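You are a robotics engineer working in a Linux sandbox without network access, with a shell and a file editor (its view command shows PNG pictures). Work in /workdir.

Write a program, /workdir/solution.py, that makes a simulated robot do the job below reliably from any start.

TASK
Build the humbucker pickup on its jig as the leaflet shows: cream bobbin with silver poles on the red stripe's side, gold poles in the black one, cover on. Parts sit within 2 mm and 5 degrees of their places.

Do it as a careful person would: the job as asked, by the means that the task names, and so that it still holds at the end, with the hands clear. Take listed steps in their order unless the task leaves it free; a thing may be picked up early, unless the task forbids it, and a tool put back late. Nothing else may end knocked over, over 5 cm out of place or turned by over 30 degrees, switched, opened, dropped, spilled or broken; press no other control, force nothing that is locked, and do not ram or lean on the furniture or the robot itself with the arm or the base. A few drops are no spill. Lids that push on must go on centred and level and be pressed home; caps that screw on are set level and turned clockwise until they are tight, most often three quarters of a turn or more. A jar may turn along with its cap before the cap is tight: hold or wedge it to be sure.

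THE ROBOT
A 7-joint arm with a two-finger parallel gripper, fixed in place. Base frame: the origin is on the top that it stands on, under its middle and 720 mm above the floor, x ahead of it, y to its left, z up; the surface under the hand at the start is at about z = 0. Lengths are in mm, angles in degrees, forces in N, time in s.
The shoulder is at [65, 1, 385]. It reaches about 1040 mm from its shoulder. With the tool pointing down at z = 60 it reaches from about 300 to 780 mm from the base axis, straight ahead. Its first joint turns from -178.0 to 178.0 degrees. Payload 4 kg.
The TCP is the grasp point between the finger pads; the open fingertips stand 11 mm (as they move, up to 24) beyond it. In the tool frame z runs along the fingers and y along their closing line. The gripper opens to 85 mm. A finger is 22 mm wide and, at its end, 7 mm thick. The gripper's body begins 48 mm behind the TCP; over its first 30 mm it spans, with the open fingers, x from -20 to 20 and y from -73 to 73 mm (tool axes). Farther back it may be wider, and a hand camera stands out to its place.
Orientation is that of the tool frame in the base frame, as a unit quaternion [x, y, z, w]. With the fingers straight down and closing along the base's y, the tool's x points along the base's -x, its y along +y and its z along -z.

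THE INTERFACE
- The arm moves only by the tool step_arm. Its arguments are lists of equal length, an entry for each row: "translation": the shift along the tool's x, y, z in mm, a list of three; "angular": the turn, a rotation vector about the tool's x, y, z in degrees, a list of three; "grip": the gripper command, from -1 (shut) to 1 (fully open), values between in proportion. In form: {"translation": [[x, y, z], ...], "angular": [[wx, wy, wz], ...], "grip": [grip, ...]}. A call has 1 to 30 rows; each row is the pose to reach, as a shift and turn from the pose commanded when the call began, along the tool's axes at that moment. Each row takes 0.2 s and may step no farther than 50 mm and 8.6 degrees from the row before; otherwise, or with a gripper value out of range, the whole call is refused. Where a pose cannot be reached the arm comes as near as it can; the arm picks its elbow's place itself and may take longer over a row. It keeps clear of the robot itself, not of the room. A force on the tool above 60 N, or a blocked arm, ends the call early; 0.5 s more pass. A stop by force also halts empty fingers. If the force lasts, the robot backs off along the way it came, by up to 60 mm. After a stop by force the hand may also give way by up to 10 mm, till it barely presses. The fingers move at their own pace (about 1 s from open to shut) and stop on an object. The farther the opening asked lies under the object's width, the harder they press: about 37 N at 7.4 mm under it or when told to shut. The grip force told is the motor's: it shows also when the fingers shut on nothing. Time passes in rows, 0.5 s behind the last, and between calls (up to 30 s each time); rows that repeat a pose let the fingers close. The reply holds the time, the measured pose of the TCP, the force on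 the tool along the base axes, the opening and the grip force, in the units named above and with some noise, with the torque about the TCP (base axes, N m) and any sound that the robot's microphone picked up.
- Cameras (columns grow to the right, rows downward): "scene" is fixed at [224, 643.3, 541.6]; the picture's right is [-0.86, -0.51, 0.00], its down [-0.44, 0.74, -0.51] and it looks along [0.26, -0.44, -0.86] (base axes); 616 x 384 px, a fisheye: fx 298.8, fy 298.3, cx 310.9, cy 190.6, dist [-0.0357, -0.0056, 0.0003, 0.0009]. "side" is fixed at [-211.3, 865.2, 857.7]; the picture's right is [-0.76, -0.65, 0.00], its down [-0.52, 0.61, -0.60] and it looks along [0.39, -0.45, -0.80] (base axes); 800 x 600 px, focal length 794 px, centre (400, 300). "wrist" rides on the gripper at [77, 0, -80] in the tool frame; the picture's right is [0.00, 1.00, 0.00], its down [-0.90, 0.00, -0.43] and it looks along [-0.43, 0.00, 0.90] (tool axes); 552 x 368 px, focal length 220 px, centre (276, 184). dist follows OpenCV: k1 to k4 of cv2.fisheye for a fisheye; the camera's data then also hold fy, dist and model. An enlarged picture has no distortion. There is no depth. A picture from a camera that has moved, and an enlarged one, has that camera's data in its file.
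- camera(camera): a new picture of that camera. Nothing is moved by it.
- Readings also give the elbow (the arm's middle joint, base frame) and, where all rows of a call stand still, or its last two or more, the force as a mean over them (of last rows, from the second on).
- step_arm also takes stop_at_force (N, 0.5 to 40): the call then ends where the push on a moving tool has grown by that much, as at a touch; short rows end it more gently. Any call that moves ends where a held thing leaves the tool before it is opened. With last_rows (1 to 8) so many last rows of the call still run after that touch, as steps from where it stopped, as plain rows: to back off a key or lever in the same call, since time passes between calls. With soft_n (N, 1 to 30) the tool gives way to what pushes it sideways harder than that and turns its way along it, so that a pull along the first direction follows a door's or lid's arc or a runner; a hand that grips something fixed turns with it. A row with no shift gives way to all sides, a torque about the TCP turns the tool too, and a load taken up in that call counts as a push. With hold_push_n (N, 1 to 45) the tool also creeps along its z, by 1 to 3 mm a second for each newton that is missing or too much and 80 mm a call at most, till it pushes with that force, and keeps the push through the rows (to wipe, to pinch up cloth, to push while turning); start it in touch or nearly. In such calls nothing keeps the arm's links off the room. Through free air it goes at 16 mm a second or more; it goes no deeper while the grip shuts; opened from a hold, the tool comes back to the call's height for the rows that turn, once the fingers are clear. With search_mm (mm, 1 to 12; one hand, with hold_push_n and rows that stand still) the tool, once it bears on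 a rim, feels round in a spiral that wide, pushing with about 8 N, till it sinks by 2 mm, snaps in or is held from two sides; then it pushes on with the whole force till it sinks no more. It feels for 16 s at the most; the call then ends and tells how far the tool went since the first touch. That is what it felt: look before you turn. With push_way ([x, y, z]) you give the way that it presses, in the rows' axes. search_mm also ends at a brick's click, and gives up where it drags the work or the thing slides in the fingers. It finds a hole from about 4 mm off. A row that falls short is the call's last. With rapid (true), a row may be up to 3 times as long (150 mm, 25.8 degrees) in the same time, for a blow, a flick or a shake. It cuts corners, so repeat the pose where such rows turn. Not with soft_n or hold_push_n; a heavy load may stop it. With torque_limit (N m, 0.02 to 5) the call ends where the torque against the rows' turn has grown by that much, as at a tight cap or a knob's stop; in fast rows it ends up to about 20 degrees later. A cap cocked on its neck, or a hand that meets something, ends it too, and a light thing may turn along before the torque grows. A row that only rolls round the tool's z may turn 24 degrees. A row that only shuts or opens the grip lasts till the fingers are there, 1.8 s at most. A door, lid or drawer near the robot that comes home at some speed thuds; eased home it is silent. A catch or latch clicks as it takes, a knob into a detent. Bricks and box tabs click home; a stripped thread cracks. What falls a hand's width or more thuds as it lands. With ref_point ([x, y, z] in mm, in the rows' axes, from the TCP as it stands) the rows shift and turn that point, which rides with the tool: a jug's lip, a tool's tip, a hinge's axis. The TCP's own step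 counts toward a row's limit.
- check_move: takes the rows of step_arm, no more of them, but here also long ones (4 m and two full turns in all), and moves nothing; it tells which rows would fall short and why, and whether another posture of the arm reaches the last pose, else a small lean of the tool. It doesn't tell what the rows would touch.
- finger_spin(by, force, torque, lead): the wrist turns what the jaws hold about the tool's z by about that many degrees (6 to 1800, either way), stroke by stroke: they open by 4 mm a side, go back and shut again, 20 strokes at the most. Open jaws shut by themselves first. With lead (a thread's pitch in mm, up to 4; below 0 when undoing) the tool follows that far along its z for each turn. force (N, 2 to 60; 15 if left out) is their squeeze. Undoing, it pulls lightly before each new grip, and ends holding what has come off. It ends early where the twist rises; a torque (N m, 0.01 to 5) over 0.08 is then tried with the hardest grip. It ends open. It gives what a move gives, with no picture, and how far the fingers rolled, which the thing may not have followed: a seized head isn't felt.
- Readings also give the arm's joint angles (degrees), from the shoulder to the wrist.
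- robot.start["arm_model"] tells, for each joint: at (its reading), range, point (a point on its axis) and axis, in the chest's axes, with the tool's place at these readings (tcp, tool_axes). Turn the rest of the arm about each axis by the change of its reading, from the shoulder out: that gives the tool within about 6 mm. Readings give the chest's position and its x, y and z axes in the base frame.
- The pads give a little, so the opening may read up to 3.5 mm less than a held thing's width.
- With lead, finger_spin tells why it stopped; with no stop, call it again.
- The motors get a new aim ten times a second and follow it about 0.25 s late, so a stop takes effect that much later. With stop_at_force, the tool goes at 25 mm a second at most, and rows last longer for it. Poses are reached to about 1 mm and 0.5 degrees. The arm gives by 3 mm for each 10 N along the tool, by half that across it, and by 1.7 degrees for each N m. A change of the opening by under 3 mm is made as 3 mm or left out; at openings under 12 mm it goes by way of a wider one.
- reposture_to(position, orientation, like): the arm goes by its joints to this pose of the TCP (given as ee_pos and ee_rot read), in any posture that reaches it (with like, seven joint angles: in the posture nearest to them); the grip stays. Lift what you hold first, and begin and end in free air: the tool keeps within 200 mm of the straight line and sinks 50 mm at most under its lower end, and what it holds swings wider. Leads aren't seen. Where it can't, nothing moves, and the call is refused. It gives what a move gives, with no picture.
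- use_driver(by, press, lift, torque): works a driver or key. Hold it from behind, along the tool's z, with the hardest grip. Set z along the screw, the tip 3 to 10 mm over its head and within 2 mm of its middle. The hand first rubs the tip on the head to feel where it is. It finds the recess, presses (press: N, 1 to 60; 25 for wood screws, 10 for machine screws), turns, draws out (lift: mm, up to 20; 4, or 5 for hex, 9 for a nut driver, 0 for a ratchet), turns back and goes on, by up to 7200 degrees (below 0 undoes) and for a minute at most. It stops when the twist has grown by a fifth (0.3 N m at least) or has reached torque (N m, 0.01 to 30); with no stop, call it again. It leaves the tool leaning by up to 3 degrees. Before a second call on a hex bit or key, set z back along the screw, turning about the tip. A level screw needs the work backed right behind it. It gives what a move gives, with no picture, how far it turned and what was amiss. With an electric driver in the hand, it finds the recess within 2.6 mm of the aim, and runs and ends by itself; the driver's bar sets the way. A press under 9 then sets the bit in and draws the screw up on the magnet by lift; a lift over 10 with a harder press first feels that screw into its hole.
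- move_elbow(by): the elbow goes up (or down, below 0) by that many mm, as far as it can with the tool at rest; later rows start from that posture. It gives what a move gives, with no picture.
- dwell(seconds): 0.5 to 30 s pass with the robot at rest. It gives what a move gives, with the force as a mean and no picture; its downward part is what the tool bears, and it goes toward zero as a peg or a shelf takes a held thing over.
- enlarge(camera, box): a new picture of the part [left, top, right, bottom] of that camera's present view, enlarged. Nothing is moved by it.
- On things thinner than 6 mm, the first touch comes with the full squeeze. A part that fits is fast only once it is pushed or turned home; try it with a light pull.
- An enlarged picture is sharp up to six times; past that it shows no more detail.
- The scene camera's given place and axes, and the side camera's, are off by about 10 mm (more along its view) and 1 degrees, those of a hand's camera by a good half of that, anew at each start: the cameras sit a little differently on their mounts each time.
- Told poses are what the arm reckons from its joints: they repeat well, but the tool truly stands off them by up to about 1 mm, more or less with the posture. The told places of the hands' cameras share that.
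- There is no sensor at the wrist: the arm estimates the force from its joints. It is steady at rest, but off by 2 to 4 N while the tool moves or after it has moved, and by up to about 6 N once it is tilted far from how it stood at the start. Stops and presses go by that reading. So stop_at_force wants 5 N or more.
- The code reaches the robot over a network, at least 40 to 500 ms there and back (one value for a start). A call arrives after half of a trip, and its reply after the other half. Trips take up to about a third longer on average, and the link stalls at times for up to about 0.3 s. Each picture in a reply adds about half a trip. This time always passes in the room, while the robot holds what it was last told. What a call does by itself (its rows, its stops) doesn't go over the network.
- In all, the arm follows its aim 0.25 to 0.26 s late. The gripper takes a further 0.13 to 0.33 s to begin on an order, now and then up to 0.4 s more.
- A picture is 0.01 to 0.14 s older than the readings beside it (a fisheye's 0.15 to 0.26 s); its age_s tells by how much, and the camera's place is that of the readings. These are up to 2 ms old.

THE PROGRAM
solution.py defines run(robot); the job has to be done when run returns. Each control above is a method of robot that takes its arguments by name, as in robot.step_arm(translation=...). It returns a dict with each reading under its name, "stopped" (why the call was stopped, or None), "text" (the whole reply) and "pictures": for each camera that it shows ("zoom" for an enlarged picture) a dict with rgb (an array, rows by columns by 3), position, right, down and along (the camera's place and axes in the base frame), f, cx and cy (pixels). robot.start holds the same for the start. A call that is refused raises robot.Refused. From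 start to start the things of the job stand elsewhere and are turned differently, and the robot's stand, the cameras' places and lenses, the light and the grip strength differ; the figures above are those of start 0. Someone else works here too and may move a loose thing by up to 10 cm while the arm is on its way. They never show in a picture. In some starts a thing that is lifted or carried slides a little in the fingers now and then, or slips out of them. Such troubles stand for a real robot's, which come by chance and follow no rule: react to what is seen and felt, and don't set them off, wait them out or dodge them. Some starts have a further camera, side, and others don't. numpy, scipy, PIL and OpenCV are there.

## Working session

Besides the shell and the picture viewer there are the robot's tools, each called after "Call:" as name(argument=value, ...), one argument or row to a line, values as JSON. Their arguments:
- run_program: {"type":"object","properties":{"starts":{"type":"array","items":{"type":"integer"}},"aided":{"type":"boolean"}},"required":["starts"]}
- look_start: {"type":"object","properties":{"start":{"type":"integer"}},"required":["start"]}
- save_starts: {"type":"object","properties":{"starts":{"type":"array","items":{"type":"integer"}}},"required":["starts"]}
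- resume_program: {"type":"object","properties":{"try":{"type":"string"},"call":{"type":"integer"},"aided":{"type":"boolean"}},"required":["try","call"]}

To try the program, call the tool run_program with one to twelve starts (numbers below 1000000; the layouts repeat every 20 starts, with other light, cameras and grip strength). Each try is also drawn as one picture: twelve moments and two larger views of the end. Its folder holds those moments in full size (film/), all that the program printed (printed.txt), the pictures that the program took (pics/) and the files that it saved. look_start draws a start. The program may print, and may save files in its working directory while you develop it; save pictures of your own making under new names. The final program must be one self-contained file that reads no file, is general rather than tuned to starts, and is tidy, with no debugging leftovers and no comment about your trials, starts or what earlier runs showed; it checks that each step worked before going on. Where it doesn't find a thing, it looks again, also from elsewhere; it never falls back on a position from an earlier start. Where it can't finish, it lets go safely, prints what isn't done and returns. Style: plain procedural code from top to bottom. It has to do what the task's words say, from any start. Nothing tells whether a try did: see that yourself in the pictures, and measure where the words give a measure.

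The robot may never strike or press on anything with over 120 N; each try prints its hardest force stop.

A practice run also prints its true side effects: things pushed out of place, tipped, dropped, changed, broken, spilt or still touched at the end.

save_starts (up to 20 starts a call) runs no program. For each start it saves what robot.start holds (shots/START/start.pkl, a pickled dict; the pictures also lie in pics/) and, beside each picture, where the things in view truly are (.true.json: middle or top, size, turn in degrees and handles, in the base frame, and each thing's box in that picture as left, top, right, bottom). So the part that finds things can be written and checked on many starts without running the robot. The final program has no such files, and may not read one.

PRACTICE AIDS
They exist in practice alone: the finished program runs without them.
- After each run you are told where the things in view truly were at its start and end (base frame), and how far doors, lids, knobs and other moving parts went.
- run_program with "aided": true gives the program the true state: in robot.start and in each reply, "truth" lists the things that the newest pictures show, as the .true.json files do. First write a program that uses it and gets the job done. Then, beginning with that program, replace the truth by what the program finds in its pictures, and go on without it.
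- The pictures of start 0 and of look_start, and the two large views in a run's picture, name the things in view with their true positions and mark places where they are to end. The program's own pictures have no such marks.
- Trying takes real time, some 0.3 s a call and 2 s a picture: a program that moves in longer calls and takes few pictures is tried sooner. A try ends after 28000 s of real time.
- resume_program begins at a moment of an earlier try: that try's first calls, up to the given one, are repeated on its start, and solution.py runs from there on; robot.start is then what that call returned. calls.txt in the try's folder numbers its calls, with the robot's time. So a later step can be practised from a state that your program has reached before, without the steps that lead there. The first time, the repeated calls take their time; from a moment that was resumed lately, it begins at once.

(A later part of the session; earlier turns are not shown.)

```bash
cd /workdir && cat src/7_parts.py src/8_planning.py
```

```text
# ---------------------------------------------------------------- finding loose parts

# A lying pole: its rim and streaks, and crosswise strokes past its ends that count against longer edges.
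POLE_SIDE = np.vstack([rectangle(0, 0, 0, SIZE["pole"][2], 2 * POLE_RADIUS, 1, 1)]
                      + [segment((-8, y, 0), (8, y, 0), 8) for y in (-2.5, 0, 2.5)]
                      + [segment((x, -6, 0), (x, 6, 0), 5) for x in (-19, -16, -13, 13, 16, 19)])
FACES = {"plate": np.vstack([PLATE_RIM, PLATE_HOLES]), "bobbin": BOBBIN_FACE,
         "cover": np.vstack([COVER_RIM, COVER_HOLES])}


def bobbin_name(views, pose):
    """Tells cream from black by the face's brightness against the whole picture's."""
    face = apply(pose, [(x, y, 0) for x in (-19.2, 0, 19.2) for y in (-6, 0, 6)])
    shades = [colour[1] / np.median(view.rgb[..., 1]) for view in views
              if (colour := colour_at(view, face)) is not None]
    return "cream bobbin" if min(shades, default=0) > 1.1 else "black bobbin"


def goldness(views, pose):
    """How much less blue the pole reflects than the things round it do."""
    skin = apply(pose, np.vstack([arc(0, 0, z, 3, 12)[:, :3] for z in (-1, -3, -6, -9, -12, -15)]))
    around = apply(shift(*middle_of("pole", pose)), arc(0, 0, 0, 17, 24)[:, :3])
    values = []
    for view in views:
        rgb = [sample(view.rgb, to_pixels(view, apply(inv(view.pose), points))) for points in (skin, around)]
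        yellow = [np.log((colours[:, 1] + 8) / (colours[:, 2] + 8)) for colours in rgb]
        values.append(np.percentile(yellow[0], 70) - np.median(yellow[1]))
    return float(np.mean(values))


def as_part(shape, pose, quality, views):
    if shape == "pole":
        name = "gold pole" if goldness(views, pose) > 0.3 else "silver pole"
    else:
        name = bobbin_name(views, pose) if shape == "bobbin" else {"plate": "baseplate", "cover": "cover"}[shape]
    return SimpleNamespace(name=name, shape=shape, pose=pose, quality=quality, close_up=False, step=None)


def overlap(part, other):
    length, width, height = SIZE[part.shape]
    core = product(np.linspace(-0.5, 0.5, 5) * max(length - 10, 0), np.linspace(-0.5, 0.5, 3) * max(width - 21, 0),
                   np.array([-0.2, -0.5, -0.8]) * height)
    gap = distances(part_blocks(other.shape, other.pose)[:1], apply(part.pose, list(core))).min()
    return gap < (2 if part.shape == "pole" else 0)


def within(frame, half_size, part, margin=0.0):
    return (np.abs(apply(inv(frame), middle_of(part.shape, part.pose))[:2]) < np.add(half_size, margin)).all()


def best_apart(parts):
    """Of parts that would take up the same room, keeps the one that is seen best."""
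    kept = []
    for part in sorted(parts, key=lambda part: (part.shape == "pole", -part.quality)):
        if not any(overlap(part, other) for other in kept):
            kept.append(part)
    return kept


def fit_flat_part(shape, guess, views):
    """The best fit of a flat part near this guess, at whatever height and lean it lies."""
    ray = guess[:3, 3] - views[0].pose[:3, 3]
    best = guess, 0.0
    for roll, rise in product((0, -22, 22), (0, -7, 7)):
        start = shift(*ray / ray[2] * rise) @ guess @ turn(x=roll)
        best = max(best, fit(shape, start, views, (5, 5, 6, 12, 8, 4), (4, 3, 2, 1.5, 1, 0.7)),
                   key=lambda result: result[1])
        if best[1] > 0.83:
            break
    return best


def levelled(cell, part):
    """Takes the small errors of height and lean out of a part that lies flat on a level floor."""
    length, width, height = SIZE[part.shape]
    middle = middle_of(part.shape, part.pose)
    if part.shape == "pole" and tilt_of(part.pose) > 78:
        floor = floor_height(cell, apply(part.pose, [(0, 0, -3), (0, 0, 3 - height)])).max()
        if abs(middle[2] - POLE_RADIUS - floor) < 3:
            heading = yaw_of(part.pose @ turn(y=-90))
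            part.pose = shift(*middle[:2], floor + POLE_RADIUS) @ turn(z=heading) @ turn(y=90) @ shift(z=height / 2)
    elif part.shape != "pole" and tilt_of(part.pose) < 8:
        sole = box_points((-length / 2.8, -width / 6, 0), (length / 2.8, width / 6, 0), 3)
        floor = floor_height(cell, apply(part.pose, sole)).max()
        if abs(part.pose[2, 3] - height - floor) < 2.5:
            part.pose = shift(*part.pose[:2, 3], floor + height) @ turn(z=yaw_of(part.pose))
    return part


def find_flat_parts(cell, views, frame, half_size, levels):
    """The loose baseplate, bobbins and cover in the patch, with their tops near one of these heights."""
    found = []
    shapes = {step.shape for step in missing(cell)} & set(FACES)
    for shape, level, pair in product(sorted(shapes), levels, (views, views[::-1])):
        grid = plan_grid(frame, np.add(half_size, 40), 1.2, level - 4 * (shape == "plate"))
        score, yaws = match(softened(edge_field(pair[0], grid)[0], 0.8), FACES[shape], 1.2, range(0, 180, 3))
        for index in peaks(score, 10, 0.28, 3):
            guess = SimpleNamespace(shape=shape, pose=shift(*grid[index]) @ turn(z=yaw_of(frame) + yaws[index]))
            if not any(part.quality > 0.8 and overlap(guess, part) for part in found):
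                found.append(as_part(shape, *fit_flat_part(shape, guess.pose, pair), views))
    return [levelled(cell, part) for part in found if part.quality > 0.5 and within(frame, half_size, part, 15)
            and not any(overlap(part, built) for built in cell.built)]


def pole_quality(pose, views):
    """How well all views bear out a pole: its outline, and its top face or the streaks along its side."""
    outlines, marks = [], []
    for view in views:
        if not in_sight(view, apply(pose, [(0, 0, 0), (0, 0, -10)])).all():
            return 0.0
        own, score = fit("pole", pose, [view], (0.6, 0.6, 0, 0, 0, 0), (0.8, 0.5), shift(*middle_of("pole", pose)))
        outlines.append(score)
        if tilt_of(pose) < 10:
            marks.append(support("pole top", own, [view]))
        else:
            streaks = [support("streaks", own @ shift(z=z), [view]) for z in (0, -20, 20)]
            marks.append(streaks[0] - max(0, *streaks[1:]) / 2)
    return (np.mean(outlines) + min(marks)) / 2


def fit_pole(guess, views):
    spread = (1.5, 1.5, 0.5, 0, 0, 0) if tilt_of(guess) < 10 else (2, 2, 2, 8, 8, 8)
    pose = fit("pole", guess, views, spread, (2, 1.5, 1, 0.7, 0.5), shift(*middle_of("pole", guess)))[0]
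    return pose, pole_quality(pose, views)


def pole_guesses(cell, views, frame, half_size):
    """Poses of what may be poles, standing, lying or leaning on the surfaces in the patch."""
    step, length = 0.85, SIZE["pole"][2]
    ground = plan_grid(frame, half_size, step, 0)
    free = ~behind_leaflet(cell, ground)
    surface = np.maximum(floor_height(cell, ground), covered_height(cell, ground)).astype(np.float32)
    lowest, highest = (near(surface, np.ones((21, 21))) for near in (cv2.erode, cv2.dilate))

    def search(edges, height, yaws, allowed, least):
        if not (allowed & free).any():
            return []
        grid = plan_grid(frame, half_size, step, height)
        scores, angles = zip(*(match(softened(edge_field(view, grid)[0], 0.6), edges, step, yaws) for view in views))
        yaw = yaw_of(frame) + np.angle(np.exp(2j * np.radians(angles)).sum(0), deg=True) / 2
        score = (np.mean(scores, axis=0) + np.min(scores, axis=0)) / 2 * (allowed & free)
        return [(index, shift(*grid[index]) @ turn(z=yaw[index])) for index in peaks(score, 6 / step, least, 8)]

    for level in np.unique(surface):
        allowed = cv2.dilate((surface == level).astype(np.uint8), np.ones((7, 7))) > 0
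        for _, guess in search(POLE_TOP, level + length, [0], allowed, 0.2):
            yield guess
    for level in np.arange(0, surface.max() + 2.3, 4.5):
        allowed = (lowest < level + 2.3) & (highest > level - 2.3)
        for index, guess in search(POLE_SIDE, level + POLE_RADIUS, range(0, 180, 12), allowed, 0.2):
            for lean in (0, -35, 35) if highest[index] > lowest[index] else (0,):
                pose = guess @ turn(y=90 + lean) @ shift(z=length / 2)
                if support("streaks", pose, views) > 0.2:
                    yield pose


def known_rings(cell):
    """The middles of the holes and of the fitted poles' tops, which can pass for a loose pole's top."""
    rings = [apply(cell.board, (*hole, RACK_TOP)) for hole in RACK_HOLES]
    rings += [apply(part.pose, (x, 0, 4.9)) for part in cell.built if part.shape == "bobbin" for x in HOLES_X]
    for part in cell.loose + cell.built:
        rows = {"bobbin": (0,), "cover": (-ROW_Y, ROW_Y)}.get(part.shape, ())
        rings += [apply(part.pose, (x, y, 0)) for x in HOLES_X for y in rows]
    return np.array(rings)


def off_line(points, view, target):
    """How near the line of sight to the target passes any of the points."""
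    eye = view.pose[:3, 3]
    return min((norm(np.cross(point - eye, target - eye)) / norm(target - eye) for point in points), default=np.inf)


def find_poles(cell, views, frame, half_size):
    """The poles in the patch, without those that would stick in something or repeat a clearer one."""
    solid = fixtures(cell) + [b for part in cell.loose + cell.built if part.shape != "pole"
                              for b in part_blocks(part.shape, part.pose)]
    fits = [fit_pole(guess, views) for guess in pole_guesses(cell, views, frame, half_size)]
    found = []
    for pose, quality in sorted(fits, key=lambda result: -result[1]):
        if quality < 0.25 or distances(solid, apply(pose, [(0, 0, z) for z in (-3, -6, -9)])).min() < 3:
            continue
        if tilt_of(pose) < 10 and all(off_line(known_rings(cell), view, pose[:3, 3]) < 2 for view in views):
            continue
        clearer = [middle_of("pole", part.pose) for part in found]
        if all(off_line(clearer, view, middle_of("pole", pose)) > 6 for view in views):
            found.append(levelled(cell, as_part("pole", pose, quality, views)))
    return best_apart(found)


def missing(cell):
    return [step for step in STEPS if not any(part.step is step for part in cell.built)]


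def shortfall(cell, name, least_quality):
    """How many of the parts of this name that are still needed have not been seen that well."""
    return (sum(step.name == name for step in missing(cell))
            - sum(part.name == name and part.quality > least_quality for part in cell.loose))


def inspect(cell, patches, half_size, height, slant=0.35, levels=(21, 35, 50)):
    """Looks at these patches of the bench, and renews what is known of the loose parts in them."""
    set_opening(cell, FULL_OPENING)
    seen = []
    for frame in patches:
        try:
            seen.append((look_twice(cell, frame, np.add(half_size, 14), height, slant), frame, half_size))
        except Trouble:
            rise(cell, 150)
    cell.loose = [part for part in cell.loose
                  if not any(within(frame, half_size, part, -3) for _, frame, _ in seen)]
    for patch in seen:
        cell.loose = best_apart(cell.loose + find_flat_parts(cell, *patch, levels))
    for patch in seen:
        cell.loose = best_apart(cell.loose + find_poles(cell, *patch))
    cell.loose = [part for part in cell.loose if part.quality > 0.45 or shortfall(cell, part.name, part.quality) > 0]


def patch_at(cell, point):
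    return shift(*point[:2], 15) @ turn(z=yaw_of(cell.board))


def look_closely(cell, point, shape):
    """Inspects the bench round the point; from other angles if it has been inspected before."""
    half_size, height = ((50, 38), 150) if shape == "pole" else ((80, 60), 200)
    repeats = sum(norm(point[:2] - before[:2]) < 15 for before in cell.looked_at)
    cell.looked_at.append(point)
    patch = patch_at(cell, point) @ turn(z=(0, 25, -25, 50, -50)[repeats % 5])
    inspect(cell, [patch], half_size, height, (0.35, 0.25, 0.45)[repeats % 3])
    for part in cell.loose:
        part.close_up |= within(patch, half_size, part, -3)


def survey(cell):
    """Looks over the board and the bench round it; from other places and wider each time."""
    if cell.surveys < 2:
        xs, ys, slant = (205, 0, -205), (-115, 65), 0.35 - 0.1 * cell.surveys
    else:
        xs, ys, slant = np.array((300, 100, -100, -300)) + cell.surveys % 2 * 40, (-215, -40, 110), 0.45
    patches = [cell.board @ shift(x, y, 15) for row, y in enumerate(ys) for x in xs[::(-1) ** row]]
    inspect(cell, patches, (105, 92), 250, slant, (21, 35, 50) if cell.surveys else (21,))
    cell.surveys += 1


def look_for(cell, step, point):
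    """Looks round this point, and wider if a part for this step has gone from there."""
    look_closely(cell, point, step.shape)
    if shortfall(cell, step.name, 0.33) > 0:
        inspect(cell, [patch_at(cell, point)], (112, 105), 270)


# ---------------------------------------------------------------- planning grasps and placings

GRIP_DEPTHS = {"plate": (6, 4, 2.4), "bobbin": (8, 4.4, 3.2), "pole": (8, 6, 4.2), "cover": (9, 6, 4)}
ENGAGEMENT = {"plate": 8.7, "bobbin": 10.0, "pole": 14.0, "cover": 14.0}
PAD_HALF_WIDTH, TURNING_LEAN = 11.0, 50.0
REGRASP_COST = 6.0


def hand_gap(blocks, openings, tools):
    return min(clearance(blocks, hand_balls(opening), tools) for opening in openings)


def squared(shape, in_hand, opening):
    """The pose in the hand that a part takes once the jaws have shut on it to this opening."""
    middle = middle_of(shape, in_hand)
    up = in_hand[:3, 2] * (-1 if in_hand[2, 2] > 0 else 1)
    lie = turn(y=np.degrees(np.arctan2(-up[0], -up[2]))) @ turn(x=180)
    if shape == "pole" and opening > 15:
        lie = turn(z=-90) @ turn(y=-90)
    return shift(middle[0], 0, middle[2]) @ lie @ shift(z=SIZE[shape][2] / 2)


def upright_grasps(part):
    """Ways to take a part from above: cost, whether to regrasp, width between the pads, fingertips' pose."""
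    _, width, height = SIZE[part.shape]
    if part.shape == "pole":
        yaws, alongs, rolls = range(0, 360, 15), (0, -5, 5), (0,)
    else:
        yaws, alongs = (0, 180), (0, -12, 12, -24, 24)
        rolls = range(-35, 36, 5) if tilt_of(part.pose) > 4 else (0, -6, 6, -12, 12)
    for yaw, along, roll, pitch in product(yaws, alongs, rolls, (0, -8, 8, -16, 16, -24, 24)):
        askew = abs(roll) > 8
        depths = [height / 2 + more for more in (5, 3.5, 2, 0.5)] if askew else GRIP_DEPTHS[part.shape]
        for rank, depth in enumerate(depths):
            cost = abs(pitch) / 10 + abs(roll) / 5 + abs(along) / max(alongs) * 1.5 + rank * 0.7
            yield cost, askew, width, (part.pose @ turn(z=yaw) @ shift(along, 0, -height / 2) @ turn(x=roll)
                                       @ shift(z=height / 2 - depth) @ turn(y=pitch) @ turn(x=180))


def lying_grasps(part):
    """The same for a pole that lies or leans: at a slant by one end, to turn it upright, else square on."""
    middle, width = middle_of("pole", part.pose), SIZE["pole"][1]
    for end, facing, (rank, below) in product((1, -1), (0, 180), enumerate((3.7, 3.0))):
        axis = part.pose[:3, 2] * end
        slope = np.degrees(np.arcsin(axis[2]))
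        along_pole = shift(*middle) @ turn(z=np.degrees(np.arctan2(axis[1], axis[0]))) @ turn(y=-slope)
        for lean, corner in product((TURNING_LEAN, TURNING_LEAN + 10, TURNING_LEAN - 5), (4.5, 6, 3)):
            if lean - slope <= TURNING_LEAN + 3:
                cost = abs(lean - TURNING_LEAN) / 8 + abs(corner - 4.5) / 3 + rank + facing / 90
                yield cost, True, width, (along_pole @ shift(corner, 0, -below) @ turn(y=lean)
                                          @ shift(-PAD_HALF_WIDTH) @ turn(z=180 - facing) @ turn(x=180))
        for lean, along in product((0, 10, 20), (0, 4, 8)):
            yield (5 + lean / 10 + along / 5 + rank, True, width,
                   along_pole @ shift(along, 0, -below) @ turn(y=lean) @ turn(z=facing) @ turn(x=180))
    yield from pinches(part)


def pinches(part):
    """The same from above, by its ends or askew, for a pole that has rolled against something."""
    skin = apply(part.pose, np.vstack([arc(0, 0, -z, POLE_RADIUS, 24)[:, :3]
                                       for z in np.linspace(0, SIZE["pole"][2], 20)]))
    above = shift(*middle_of("pole", part.pose)) @ turn(z=yaw_of(part.pose @ turn(y=-90)))
    radius, bearing = to_polar(above)[:2]
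    lean = turn(*turn(z=bearing)[:3, 1] * np.degrees((np.clip(radius, 272, 705) - radius) / WRIST_TO_TCP))
    for angle, along in product(range(0, 360, 10), np.arange(-15, 15.1, 1.5)):
        pads = above @ turn(z=angle) @ shift(along)
        x, y, _ = apply(inv(pads), skin).T
        between = np.abs(x) < PAD_HALF_WIDTH
        bite = np.ptp(x[between]) if between.any() else 0
        for rank, below in enumerate((3.7, 2.5, 1.5) if bite > 4 else ()):
            cost = 8 + abs((angle + 45) % 90 - 45) / 15 + max(0, 9 - bite) / 2 + abs(along) / 15 + rank
            tips = pads @ shift(0, (y[between].min() + y[between].max()) / 2, -below) @ turn(x=180)
            tips[:3, :3] = lean[:3, :3] @ tips[:3, :3]
            yield cost, True, round(np.ptp(y[between])), tips


def grasps(cell, part, seat):
    """Plans for taking the part, the best first; those that can seat it at once are preferred."""
    width = SIZE[part.shape][1]
    lying = part.shape == "pole" and tilt_of(part.pose) > 10
    plans = []
    for cost, regrasp, span, tips in (lying_grasps if lying else upright_grasps)(part):
        goal = tips @ shift(z=-tip_reach(width))
        away = np.array([0, 0, 1]) - goal[:3, 1] * goal[2, 1]
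        stop = shift(*away / norm(away) * 34) @ goal
        turning = abs(to_polar(goal)[5] - to_polar(cell.aim)[5]) / 400
        cost += strain(goal) + turning + REGRASP_COST * regrasp
        plans.append(SimpleNamespace(cost=cost, goal=goal, stop=stop, regrasp=regrasp, span=span))
    others, itself = obstacles(cell, without=part), part_blocks(part.shape, part.pose)[:1]

    def surcharge(plan):
        way = line_to(plan.stop, plan.goal, 12)
        if strain(plan.stop, 10) == np.inf or hand_gap(others, {width, plan.span}, plan.goal) < 0.6:
            return np.inf
        gaps = {opening: min(hand_gap(others, [opening], way) + 0.5, hand_gap(itself, [opening], plan.goal) - 0.5, 3.5)
                for opening in (plan.span + spare for spare in (4, 6, 10, 15))}
        plan.opening = max(gaps, key=gaps.get)
        if gaps[plan.opening] < 1.1:
            return np.inf
        later = 3.0 * sum(alike(plan.goal, mishap, 15, 20) for mishap in cell.mishaps)
        if not plan.regrasp:
            in_hand = squared(part.shape, inv(plan.goal) @ part.pose, width)
            later += min([REGRASP_COST] + [placing.cost for placing in placings(cell, part, in_hand, seat)])
        return max(0, 3.5 - gaps[plan.opening]) / 2 + later

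    return cheapest(plans, surcharge)


def placings(cell, part, in_hand, seat):
    """Plans for bringing a held part to its seat; play tells how far over it the fingers must stop."""
    width = SIZE[part.shape][1]
    blocks, plans = obstacles(cell, without=part), []
    for yaw in (0, 180, 90, -90) if part.shape == "pole" else (0, 180):
        seated = seat @ turn(z=yaw) @ inv(in_hand)
        if tilt_of(seated) > 30 or strain(seated) == np.inf:
            continue
        for play in np.arange(-3, ENGAGEMENT[part.shape] - 3.9):
            goal = shift(z=play) @ seated
            if hand_gap(blocks, [width, width + 5], goal) > 0.5:
                plans.append(SimpleNamespace(cost=strain(seated) + (abs(yaw) == 90) * 1.5, yaw=yaw, play=play,
                                             goal=goal, stop=shift(z=ENGAGEMENT[part.shape] + 14) @ seated))
                break
    return sorted(plans, key=lambda plan: plan.cost)


def resting_places(cell, part):
    """Plans for setting a held part down on a free stretch of the board, upright if the hand can."""
    length, width, height = SIZE[part.shape]
    upright = tilt_of(part.in_hand) < 95 - TURNING_LEAN + 3
    lie = shift(z=height) if upright else shift(z=POLE_RADIUS) @ turn(y=90) @ shift(z=height / 2)
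    if not upright and (lie @ inv(part.in_hand))[2, 2] > 0:
        lie = lie @ turn(z=180)
    raised = obstacles(cell)[2:]
    load = load_balls(part.shape, part.in_hand)
    plans = []
    for x, y in product(range(-230, 231, 20), range(-70, 71, 14)):
        spot = cell.board @ shift(x, y, BOARD_TOP)
        room = min(distances(raised, apply(spot, (0, 0, 3))), 270 - abs(x), 112 - abs(y))
        radius = to_polar(spot)[0]
        cost = (max(0, 45 + length / 3 - room) / 8 + abs(radius - (420 if upright else 500)) / 120
                + norm(spot[:2, 3] - cell.aim[:2, 3]) / 400)
        for yaw in range(0, 360, 30 if upright else 180) if room > width / 2 + 14 else ():
            goal = spot @ turn(z=yaw) @ lie @ inv(part.in_hand)
            if (np.abs(apply(inv(cell.board) @ goal, load[:, :3])[:, :2]) < (260, 100)).all():
                plans.append(SimpleNamespace(cost=cost + strain(goal) + abs(to_polar(goal)[5]) / 180,
                                             goal=goal, stop=shift(z=30) @ goal))

    def surcharge(plan):
        gap = min(hand_gap(raised, [width + 12], plan.goal), clearance(raised, load, plan.goal) - 6)
        return max(0, 12 - gap) / 4 if gap > 4 else np.inf

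    return cheapest(plans, surcharge)
```

```bash
cd /workdir && cat src/1_geometry.py src/4_room.py src/5_motion.py
```

```text
"""Builds the humbucker pickup on its jig: baseplate, bobbins, silver poles, gold poles, cover.

Lengths are in mm and angles in degrees. A pose is a 4 x 4 matrix in the base frame. A part's
frame lies in the middle of its top face, with x along its length and z up out of that face.
Things are found by fitting their outlines to the edges in the hand camera's pictures.
"""
from collections import Counter, namedtuple
from functools import lru_cache
from heapq import heapify, heappop, heappush
from itertools import product
from types import SimpleNamespace

import cv2
import numpy as np
from numpy.linalg import inv, norm
from scipy.optimize import least_squares
from scipy.spatial.transform import Rotation

# ---------------------------------------------------------------- the kit

SIZE = {"plate": (89.0, 45.8, 3.1), "bobbin": (86.4, 21.0, 14.2),
        "pole": (9.5, 9.5, 19.1), "cover": (91.0, 48.3, 16.0)}
HOLES_X = (-28.8, -9.6, 9.6, 28.8)
ROW_Y, PIN_X, EAR_X = 11.15, 39.15, 51.25
BOARD_TOP, RACK_TOP, RACK_FLOOR, JIG_BASE, JIG_TOP = 9.0, 18.0, 13.0, 20.2, 29.3
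RACK_AT, JIG_AT, SLATS_AT = (-175, -52), (0, -10), ((135.2, -60), (194.8, -60))
RACK_HOLES = [(RACK_AT[0] + x, RACK_AT[1] + y) for x in (-54, -18, 18, 54) for y in (-21, 21)]
LEAFLET_WIDTH, LEAFLET_HEIGHT, LEAFLET_LEAN = 420, 265, 20

# The leaflet's steps: name, shape, and the place of the top face in the jig's frame (stripe at -y).
Step = namedtuple("Step", "name shape place")
STEPS = [Step("baseplate", "plate", (0, 0, 32.4)),
         Step("cream bobbin", "bobbin", (0, -ROW_Y, 46.6)),
         Step("black bobbin", "bobbin", (0, ROW_Y, 46.6)),
         *(Step("silver pole", "pole", (x, -ROW_Y, 51.5)) for x in HOLES_X),
         *(Step("gold pole", "pole", (x, ROW_Y, 51.5)) for x in HOLES_X),
         Step("cover", "cover", (0, 0, 48.6))]

# ---------------------------------------------------------------- the robot

SHOULDER = np.array([60.0, 0.0, 385.0])
WRIST_TO_TCP = 310.0
CAMERA_AT = np.array([77.0, 0.0, -80.0])
FULL_OPENING = 85.0


class Trouble(Exception):
    """A step did not go as planned."""


# ---------------------------------------------------------------- poses

def shift(x=0.0, y=0.0, z=0.0):
    pose = np.eye(4)
    pose[:3, 3] = x, y, z
    return pose


def turn(x=0.0, y=0.0, z=0.0):
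    """The pose that turns by this rotation vector."""
    pose = np.eye(4)
    pose[:3, :3] = cv2.Rodrigues(np.radians([x, y, z], dtype=float))[0]
    return pose


def from_vector(vector):
    return shift(*vector[:3]) @ turn(*vector[3:6])


def to_vector(pose):
    return np.r_[pose[:3, 3], Rotation.from_matrix(pose[:3, :3]).as_rotvec(degrees=True)]


def apply(pose, points):
    return np.asarray(points, float) @ pose[:3, :3].T + pose[:3, 3]


def wrap(angle):
    return (angle + 180) % 360 - 180


def yaw_of(pose):
    return np.degrees(np.arctan2(pose[1, 0], pose[0, 0]))


def tilt_of(pose):
    """The angle between the pose's z axis and the vertical, either way up."""
    return np.degrees(np.arccos(min(1.0, abs(pose[2, 2]))))


def alike(pose, other, distance, angle):
    return norm(pose[:3, 3] - other[:3, 3]) < distance and norm(to_vector(inv(pose) @ other)[3:]) < angle


def middle_of(shape, pose):
    return apply(pose, (0, 0, -SIZE[shape][2] / 2))


def pointing_down(point, yaw):
    return shift(*point) @ turn(z=yaw) @ turn(x=180)


def align(source, target):
    """The least turn that takes one unit vector to another."""
    axis = np.cross(source, target)
    angle = np.degrees(np.arctan2(norm(axis), np.dot(source, target)))
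    return turn(*(axis / max(norm(axis), 1e-9) * angle))


# ---------------------------------------------------------------- what stands in the hand's way

def block(top, size, rounding=0.0):
    """An obstacle: the pose of its top face, its size, and the radius of its upright edges."""
    middle, half = top @ shift(z=-size[2] / 2), np.array(size) / 2
    return SimpleNamespace(into=inv(middle), half=half, rounding=rounding,
                           top=middle[2, 3] + np.abs(middle[2, :3]) @ half)


def part_blocks(shape, pose):
    blocks = [block(pose, SIZE[shape], {"pole": POLE_RADIUS, "bobbin": 10.5}.get(shape, 2.0))]
    if shape == "plate":
        blocks.append(block(pose, (113, 10.6, 3.1), 5))
        blocks += [block(pose @ shift(x, y, 10), (3, 3, 10), 1.5)
                   for x in (-PIN_X, PIN_X) for y in (-ROW_Y, ROW_Y)]
    return blocks


def fixtures(cell):
    """The table, the board with its rack and slats, the jig and the leaflet."""
    blocks = [block(np.eye(4), (4000, 4000, 100))]
    if cell.board is not None:
        blocks += [block(cell.board @ shift(z=BOARD_TOP), (520, 200, BOARD_TOP)),
                   block(cell.board @ shift(*RACK_AT, RACK_TOP), (140.3, 75, 9)),
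                   block(cell.jig @ shift(z=JIG_BASE), (150, 90, JIG_BASE - BOARD_TOP)),
                   block(cell.jig @ shift(z=JIG_TOP), (115.5, 29.3, JIG_TOP - JIG_BASE))]
        blocks += [block(cell.board @ shift(*slat, RACK_TOP), (7.4, 28.8, 9)) for slat in SLATS_AT]
        blocks += [block(cell.jig @ shift(x, 0, 38), (4, 4, 9), 2) for x in (-EAR_X, EAR_X)]
    if cell.leaflet is not None:
        slant = LEAFLET_HEIGHT / np.cos(np.radians(LEAFLET_LEAN))
        face = cell.leaflet @ turn(x=90 - LEAFLET_LEAN) @ shift(0, slant / 2, 4)
        blocks.append(block(face, (LEAFLET_WIDTH + 16, slant + 10, 90)))
    return blocks


def obstacles(cell, without=None):
    parts = [part for part in cell.loose + cell.built if part is not without]
    return fixtures(cell) + [b for part in parts for b in part_blocks(part.shape, part.pose)]


def distances(blocks, points):
    """How far each point is from the nearest block; negative inside one."""
    nearest = np.full(points.shape[:-1], np.inf)
    for b in blocks:
        over = np.abs(apply(b.into, points)) - b.half
        x, y = over[..., 0] + b.rounding, over[..., 1] + b.rounding
        side = np.hypot(np.maximum(x, 0), np.maximum(y, 0)) + np.minimum(np.maximum(x, y), 0) - b.rounding
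        gap = np.hypot(np.maximum(side, 0), np.maximum(over[..., 2], 0))
        nearest = np.minimum(nearest, gap + np.minimum(np.maximum(side, over[..., 2]), 0))
    return nearest


def box_points(low, high, spacing):
    axes = [np.linspace(a, b, int(np.ceil((b - a) / spacing)) + 1) for a, b in zip(low, high)]
    points = np.stack(np.meshgrid(*axes), axis=-1).reshape(-1, 3)
    return points[(np.isclose(points, low) | np.isclose(points, high)).any(1)]


@lru_cache
def hand_balls(opening, spacing=4.0):
    """The hand as balls in the tool's frame: rows of centre and radius."""
    groups = []
    for index, (low, high) in enumerate(finger_boxes(opening)):
        pad = index in (0, 3)
        groups.append((box_points(low, high, spacing if pad else 2.5 * spacing), 0 if pad else 2))
    camera = apply(shift(*CAMERA_AT) @ turn(y=-25.5), box_points((-13, -13, -26), (13, 13, 0), 13))
    groups += [(camera, 8), (box_points((40, -46, -170), (78, 46, -118), 24), 10),
               (box_points((-58, -18, -145), (-40, 18, -105), 24), 10),
               (np.array([(0, 0, z) for z in range(-330, -100, 20)]), 56)]
    return np.vstack([np.c_[points, np.full(len(points), radius)] for points, radius in groups])


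def load_balls(shape, in_hand, spacing=10.0):
    length, width, height = SIZE[shape]
    length = 113 if shape == "plate" else length
    points = box_points((-length / 2, -width / 2, -height), (length / 2, width / 2, 0), spacing)
    return np.c_[apply(in_hand, points), np.zeros(len(points))]


def clearance(blocks, balls, poses):
    """The least gap between the balls and the blocks over these tool poses, up to 30 mm."""
    poses = np.asarray(poses).reshape(-1, 4, 4)
    points = (balls[:, :3] @ poses[:, :3, :3].transpose(0, 2, 1) + poses[:, None, :3, 3]).reshape(-1, 3)
    radii = np.tile(balls[:, 3], len(poses))
    soles, least = points[:, 2] - radii, 30.0
    for b in blocks:
        near = soles < b.top + least
        if near.any():
            least = min(least, (distances([b], points[near]) - radii[near]).min())
    return float(least)


def hidden_by(parts):
    """A test for the points that these parts hide from an eye."""
    blocks = [b for part in parts for b in part_blocks(part.shape, part.pose)[:2]]

    def hidden(eye, points):
        rays = (eye - points) / norm(eye - points, axis=1, keepdims=True)
        return distances(blocks, points[:, None] + np.arange(2, 80, 2.5)[:, None] * rays[:, None]).min(1) < 0.5

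    return hidden


def floor_height(cell, points):
    """The height of the fixed surface under each of these points."""
    on_board, on_jig = apply(inv(cell.board), points)[..., :2], apply(inv(cell.jig), points)[..., :2]
    height = np.zeros(points.shape[:-1])
    for place, half, top in ((on_board, (260, 100), BOARD_TOP), (on_board - RACK_AT, (70, 37.5), RACK_TOP),
                             *((on_board - slat, (3.7, 14.4), RACK_TOP) for slat in SLATS_AT),
                             (on_jig, (75, 45), JIG_BASE), (on_jig, (57.7, 14.6), JIG_TOP)):
        height[(np.abs(place) < half).all(-1)] = top
    for hole in RACK_HOLES:
        height[norm(on_board - hole, axis=-1) < 3] = RACK_FLOOR
    return height


def covered_height(cell, points):
    """The height of the top of the baseplate, bobbin or cover over each point; 0 where there is none."""
    height = np.zeros(points.shape[:-1])
    for part in cell.loose + cell.built:
        if part.shape != "pole":
            plan = shift(*middle_of(part.shape, part.pose)) @ turn(z=yaw_of(part.pose))
            inside = (np.abs(apply(inv(plan), points)[..., :2]) < np.array(SIZE[part.shape][:2]) / 2).all(-1)
            height[inside] = np.maximum(height[inside], round(part.pose[2, 3]))
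    return height


def behind_leaflet(cell, points):
    local = apply(inv(cell.leaflet), points)
    return (local[..., 1] > -3) & (np.abs(local[..., 0]) < LEAFLET_WIDTH / 2 + 10)


# ---------------------------------------------------------------- moving

def note(cell, reply):
    """Keeps the readings of a reply."""
    cell.tool = shift(*reply["ee_pos"])
    cell.tool[:3, :3] = Rotation.from_quat(reply["ee_rot"]).as_matrix()
    cell.reading = reply
    return reply


def as_rows(cell, poses):
    rows = np.array([to_vector(inv(cell.aim) @ pose) for pose in poses])
    for before, row in zip(rows, rows[1:]):
        if norm(row[3:] - before[3:]) > 180:
            row[3:] *= 1 - 360 / max(norm(row[3:]), 1e-6)
    return dict(translation=rows[:, :3].tolist(), angular=rows[:, 3:].tolist(),
                grip=[2 * cell.opening / FULL_OPENING - 1] * len(rows))


def send(cell, poses, **options):
    """Runs the poses as rows and tells why they were stopped, if they were.

    Rows count from the commanded pose, which is not told: it is carried along and averaged with
    the readings, which scatter round it."""
    for first in range(0, len(poses), 20):
        chunk = poses[first:first + 20]
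        reply = note(cell, cell.robot.step_arm(**as_rows(cell, chunk), **options))
        miss = to_vector(inv(chunk[-1]) @ cell.tool)
        unloaded = norm(reply["force"]) < 7
        fell_short = norm(miss[:3]) > (4 if unloaded else 20) or norm(miss[3:]) > 4
        if reply["stopped"] or fell_short or "hold_push_n" in options:
            cell.aim, cell.readings = cell.tool, 1
            return reply["stopped"] or ("the arm fell short" if fell_short else None)
        cell.readings += 1
        cell.aim = chunk[-1] @ from_vector(miss * max(0.15, 1 / cell.readings) * unloaded)
    return None


def line_to(start, goal, step, swing=6.0):
    change = to_vector(inv(start) @ goal)
    count = int(np.ceil(max(norm(change[:3]) / step, norm(change[3:]) / swing, 1e-6)))
    return [start @ from_vector(change * (k + 1) / count) for k in range(count)]


def glide(cell, goal, step=12.0, **options):
    """Goes straight to a pose near by."""
    return send(cell, line_to(cell.aim, goal, step) + [goal], **options)


def set_opening(cell, opening):
    cell.opening = float(np.clip(opening, 0, FULL_OPENING))
    if abs(cell.reading["grip_width"] - cell.opening) > 1:
        send(cell, [cell.aim] * 4)


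def rise(cell, height):
    """Backs straight up until the TCP is at least this high."""
    if cell.aim[2, 3] < height:
        glide(cell, shift(z=height - cell.aim[2, 3]) @ cell.aim, 25)


def to_polar(pose):
    """Radius, bearing and height of the TCP, the tool's lean, and its yaw from straight outward."""
    x, y, z = pose[:3, 3] - [*SHOULDER[:2], 0]
    bearing = np.degrees(np.arctan2(y, x))
    local = turn(z=-bearing) @ pose
    lean = align(np.array([0.0, 0.0, -1.0]), local[:3, 2])
    return np.r_[np.hypot(x, y), bearing, z, to_vector(lean)[3:5], yaw_of(inv(lean) @ local)]


def from_polar(polar):
    radius, bearing, z, lean_x, lean_y, yaw = polar
    return (shift(*SHOULDER[:2]) @ turn(z=bearing) @ shift(radius, 0, z) @ turn(lean_x, lean_y)
            @ pointing_down((0, 0, 0), yaw))


def strain(pose, slack=0.0):
    """How awkward the pose is for the arm: 0 when easy, infinite when out of reach."""
    stretch = norm(apply(pose, (0, 0, -WRIST_TO_TCP)) - SHOULDER)
    _, _, _, lean_x, lean_y, yaw = to_polar(pose)
    if not 262 - slack < stretch < 716 + slack or abs(yaw) > 155 + slack:
        return np.inf
    return (max(0, 290 - stretch, stretch - 690) / 30 + max(0, abs(yaw) + abs(lean_x) / 2 - 90) / 30
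            + max(0, -lean_y - 30) * max(0, stretch - 600) / 3000)


def sweep(start, goal, step):
    """The poses on a way round the shoulder, on which the wrist never passes its stop."""
    a, b = to_polar(start), to_polar(goal)
    change = b - a
    length = norm([change[0], np.radians(change[1]) * max(a[0], b[0]), change[2]])
    swing = norm(change[3:5]) + abs(change[5]) + abs(change[1])
    count = int(np.ceil(max(length / step, swing / 7.5, 1e-6)))
    return [from_polar(a + change * (k + 1) / count) for k in range(count)]


def route(cell, goal):
    """The lowest free way to the goal, as rows; None if there is none."""
    start, blocks = cell.aim, obstacles(cell)
    balls = hand_balls(round(cell.reading["grip_width"]), 8)
    if cell.held:
        balls = np.vstack([balls, load_balls(cell.held.shape, cell.held.in_hand)])
    needed = min(9.0, clearance(blocks, balls, [start, goal]) - 0.7)
    step = 22 if cell.held else 40
    front = np.zeros(3) if cell.board is None else -cell.board[:3, 1]
    lowest = min(start[2, 3], goal[2, 3])
    for rise, pull in product((None, 0, 15, 30, 50, 80, 130, 220), (0, 60, 130)):
        if rise is None and (pull or cell.held or lowest < 100):
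            continue
        stops = [start, goal]
        if rise is not None:
            level = max(start[2, 3], goal[2, 3], lowest + rise)
            raised = [shift(z=level - end[2, 3]) @ end for end in stops]
            stops = [start, raised[0], *[shift(*front * pull) @ end for end in raised], raised[1], goal]
        legs = [(a, b) for a, b in zip(stops, stops[1:]) if not np.allclose(a, b, atol=1e-3)]
        checked = [goal] + [pose for a, b in legs for pose in sweep(a, b, 12)]
        if all(strain(pose, 12) < np.inf or norm(pose - start) < 60 for pose in checked) \
                and clearance(blocks, balls, checked) > needed:
            return [pose for a, b in legs for pose in sweep(a, b, step) + [b]] or [goal]
    return None


def arm_can(cell, poses):
    """Asks the robot whether it gets through these poses."""
    stride = int(np.ceil(len(poses) / 28))
    try:
        return "fall short" not in cell.robot.check_move(**as_rows(cell, poses[::-stride][::-1]))["text"]
    except cell.robot.Refused:
        return False


def swing_to(cell, bearing):
    """Turns the arm to this bearing, high over the bench; over the robot's mast if that is in the way."""
    rise(cell, 340)
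    away = to_polar(cell.aim)[1]
    away += 30 * np.sign(away - bearing)
    past = np.clip(bearing, away - 80, away + 80)
    over = [(420, away, 340, 0, 0, 0), (460, away, 1050, 0, -90, 0), (460, past, 1050, 0, -90, 0),
            (420, past, 340, 0, 0, 0)]
    for polars in ([(420, bearing, 340, 0, 0, 0)], over):
        stops = [cell.aim] + [from_polar(polar) for polar in polars]
        rows = [pose for a, b in zip(stops, stops[1:]) for pose in sweep(a, b, 40) + [b]]
        if arm_can(cell, rows):
            send(cell, rows)
            return


def raise_elbow(cell):
    """Brings an elbow that has swung aside back over the arm, where it leaves the wrist most room."""
    arm = apply(cell.tool, (0, 0, -WRIST_TO_TCP)) - SHOULDER
    elbow = np.array(cell.reading["elbow"]) - SHOULDER
    side = np.cross(arm, (0, 0, 1))
    if abs(elbow @ side) > 0.5 * norm(np.cross(arm, elbow)) * norm(side) / norm(arm):
        note(cell, cell.robot.move_elbow(by=150))
        cell.aim, cell.readings = cell.tool, 1


def travel(cell, plans):
    """Goes to the stop of the first plan that the arm can follow to its goal, and returns that plan."""
    raise_elbow(cell)
    barred = []
    for plan in plans:
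        if any(alike(plan.goal, goal, 25, 7) for goal in barred):
            continue
        rows = route(cell, plan.stop)
        if rows is not None and arm_can(cell, rows + [plan.goal]):
            stopped = send(cell, rows + [plan.stop])
            if stopped:
                raise Trouble(f"a move was stopped: {stopped}")
            return plan
        barred.append(plan.goal)
        if len(barred) == 30:
            break
    raise Trouble("no free way was found")


def cheapest(plans, surcharge):
    """The plans in the order of their cost plus a surcharge, which is worked out only where needed."""
    queue = [(plan.cost, index, False) for index, plan in enumerate(plans)]
    heapify(queue)
    while queue and queue[0][0] < np.inf:
        cost, index, complete = heappop(queue)
        if complete:
            yield plans[index]
        else:
            heappush(queue, (cost + surcharge(plans[index]), index, True))


# ---------------------------------------------------------------- looking

def hand_camera(cell, tool):
    """A stand-in for the view that the hand's camera has at this tool pose."""
    return SimpleNamespace(**{**vars(cell.lens), "pose": tool @ TOLD_MOUNT @ cell.mount,
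                              "tool": tool, "opening": cell.reading["grip_width"]})


TOLD_MOUNT = shift(*CAMERA_AT) @ turn(y=-25.47) @ turn(z=90)


def snap(cell, corners):
    """A picture from the hand's camera, enlarged so that these points fill it."""
    camera = hand_camera(cell, cell.tool)
    size = np.array(camera.rgb.shape[1::-1], float)
    pixels = np.clip(to_pixels(camera, apply(inv(camera.pose), corners)) + 0.5, 0, size)
    half = size / 2 * np.clip((np.ptp(pixels, axis=0) / size).max(), 1 / 6, 1)
    middle = np.clip((pixels.min(0) + pixels.max(0)) / 2, half, size - half)
    box = np.r_[middle - half, middle + half].round(1).tolist()
    view = make_view(cell.robot.enlarge(camera="wrist", box=box)["pictures"]["zoom"], cell.mount,
                     opening=cell.reading["grip_width"])
    view.tool = view.told @ inv(TOLD_MOUNT)
    return view


def corners_of(frame, half_size):
    return apply(frame, [(x * half_size[0], y * half_size[1], 0) for x in (-1, 1) for y in (-1, 1)])


def viewpoints(cell, corners, offset, yaws):
    """Plans for tool poses, easiest first, that show the corners from about this offset to their middle."""
    middle = corners.mean(0)
    outward = np.r_[middle[:2] - SHOULDER[:2], 0]
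    outward /= norm(outward)
    plans = []
    for (rank, yaw), lean, move, farther in product(enumerate(yaws), (0, -12, 12, -24, 24),
                                                    (0, -0.2, 0.2, -0.4, 0.4), (1, 1.3, 1.7)):
        facing = turn(*np.cross(outward, (0, 0, 1)) * lean) @ pointing_down((0, 0, 0), yaw)
        back = turn(z=yaw)[:3, 0] * 0.18 * offset[2]
        tool = shift(*middle + (offset + back + outward * move * offset[2]) * farther) @ facing @ shift(*-CAMERA_AT)
        cost = strain(tool) + rank * 0.3 + abs(lean) / 15 + abs(move) * 4 + (farther - 1) * 4
        plans.append(SimpleNamespace(cost=cost, stop=tool, goal=tool))
    blocks, balls = obstacles(cell), hand_balls(cell.opening, 8)

    def surcharge(plan):
        usable = in_sight(hand_camera(cell, plan.stop), corners).all() and clearance(blocks, balls, plan.stop) > 12
        return 0 if usable else np.inf

    return cheapest(plans, surcharge)


def look(cell, frame, half_size, offset, yaws):
    corners = corners_of(frame, half_size)
    travel(cell, viewpoints(cell, corners, np.array(offset, float), yaws))
    return snap(cell, corners)


def look_twice(cell, frame, half_size, height, slant=0.35):
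    """Two views of a level patch, from over either end of it."""
    yaw = yaw_of(frame)
    yaws = sorted((yaw - 90, yaw + 90), key=lambda option: abs(wrap(option - yaw_of(cell.aim))))
    sides = sorted((-slant, slant), key=lambda side: norm(apply(frame, (side * height, 0, 0)) - cell.aim[:3, 3]))
    return [look(cell, frame, half_size, frame[:3, 0] * side * height + (0, 0, height), yaws + [yaw, yaw + 180])
            for side in sides]
```

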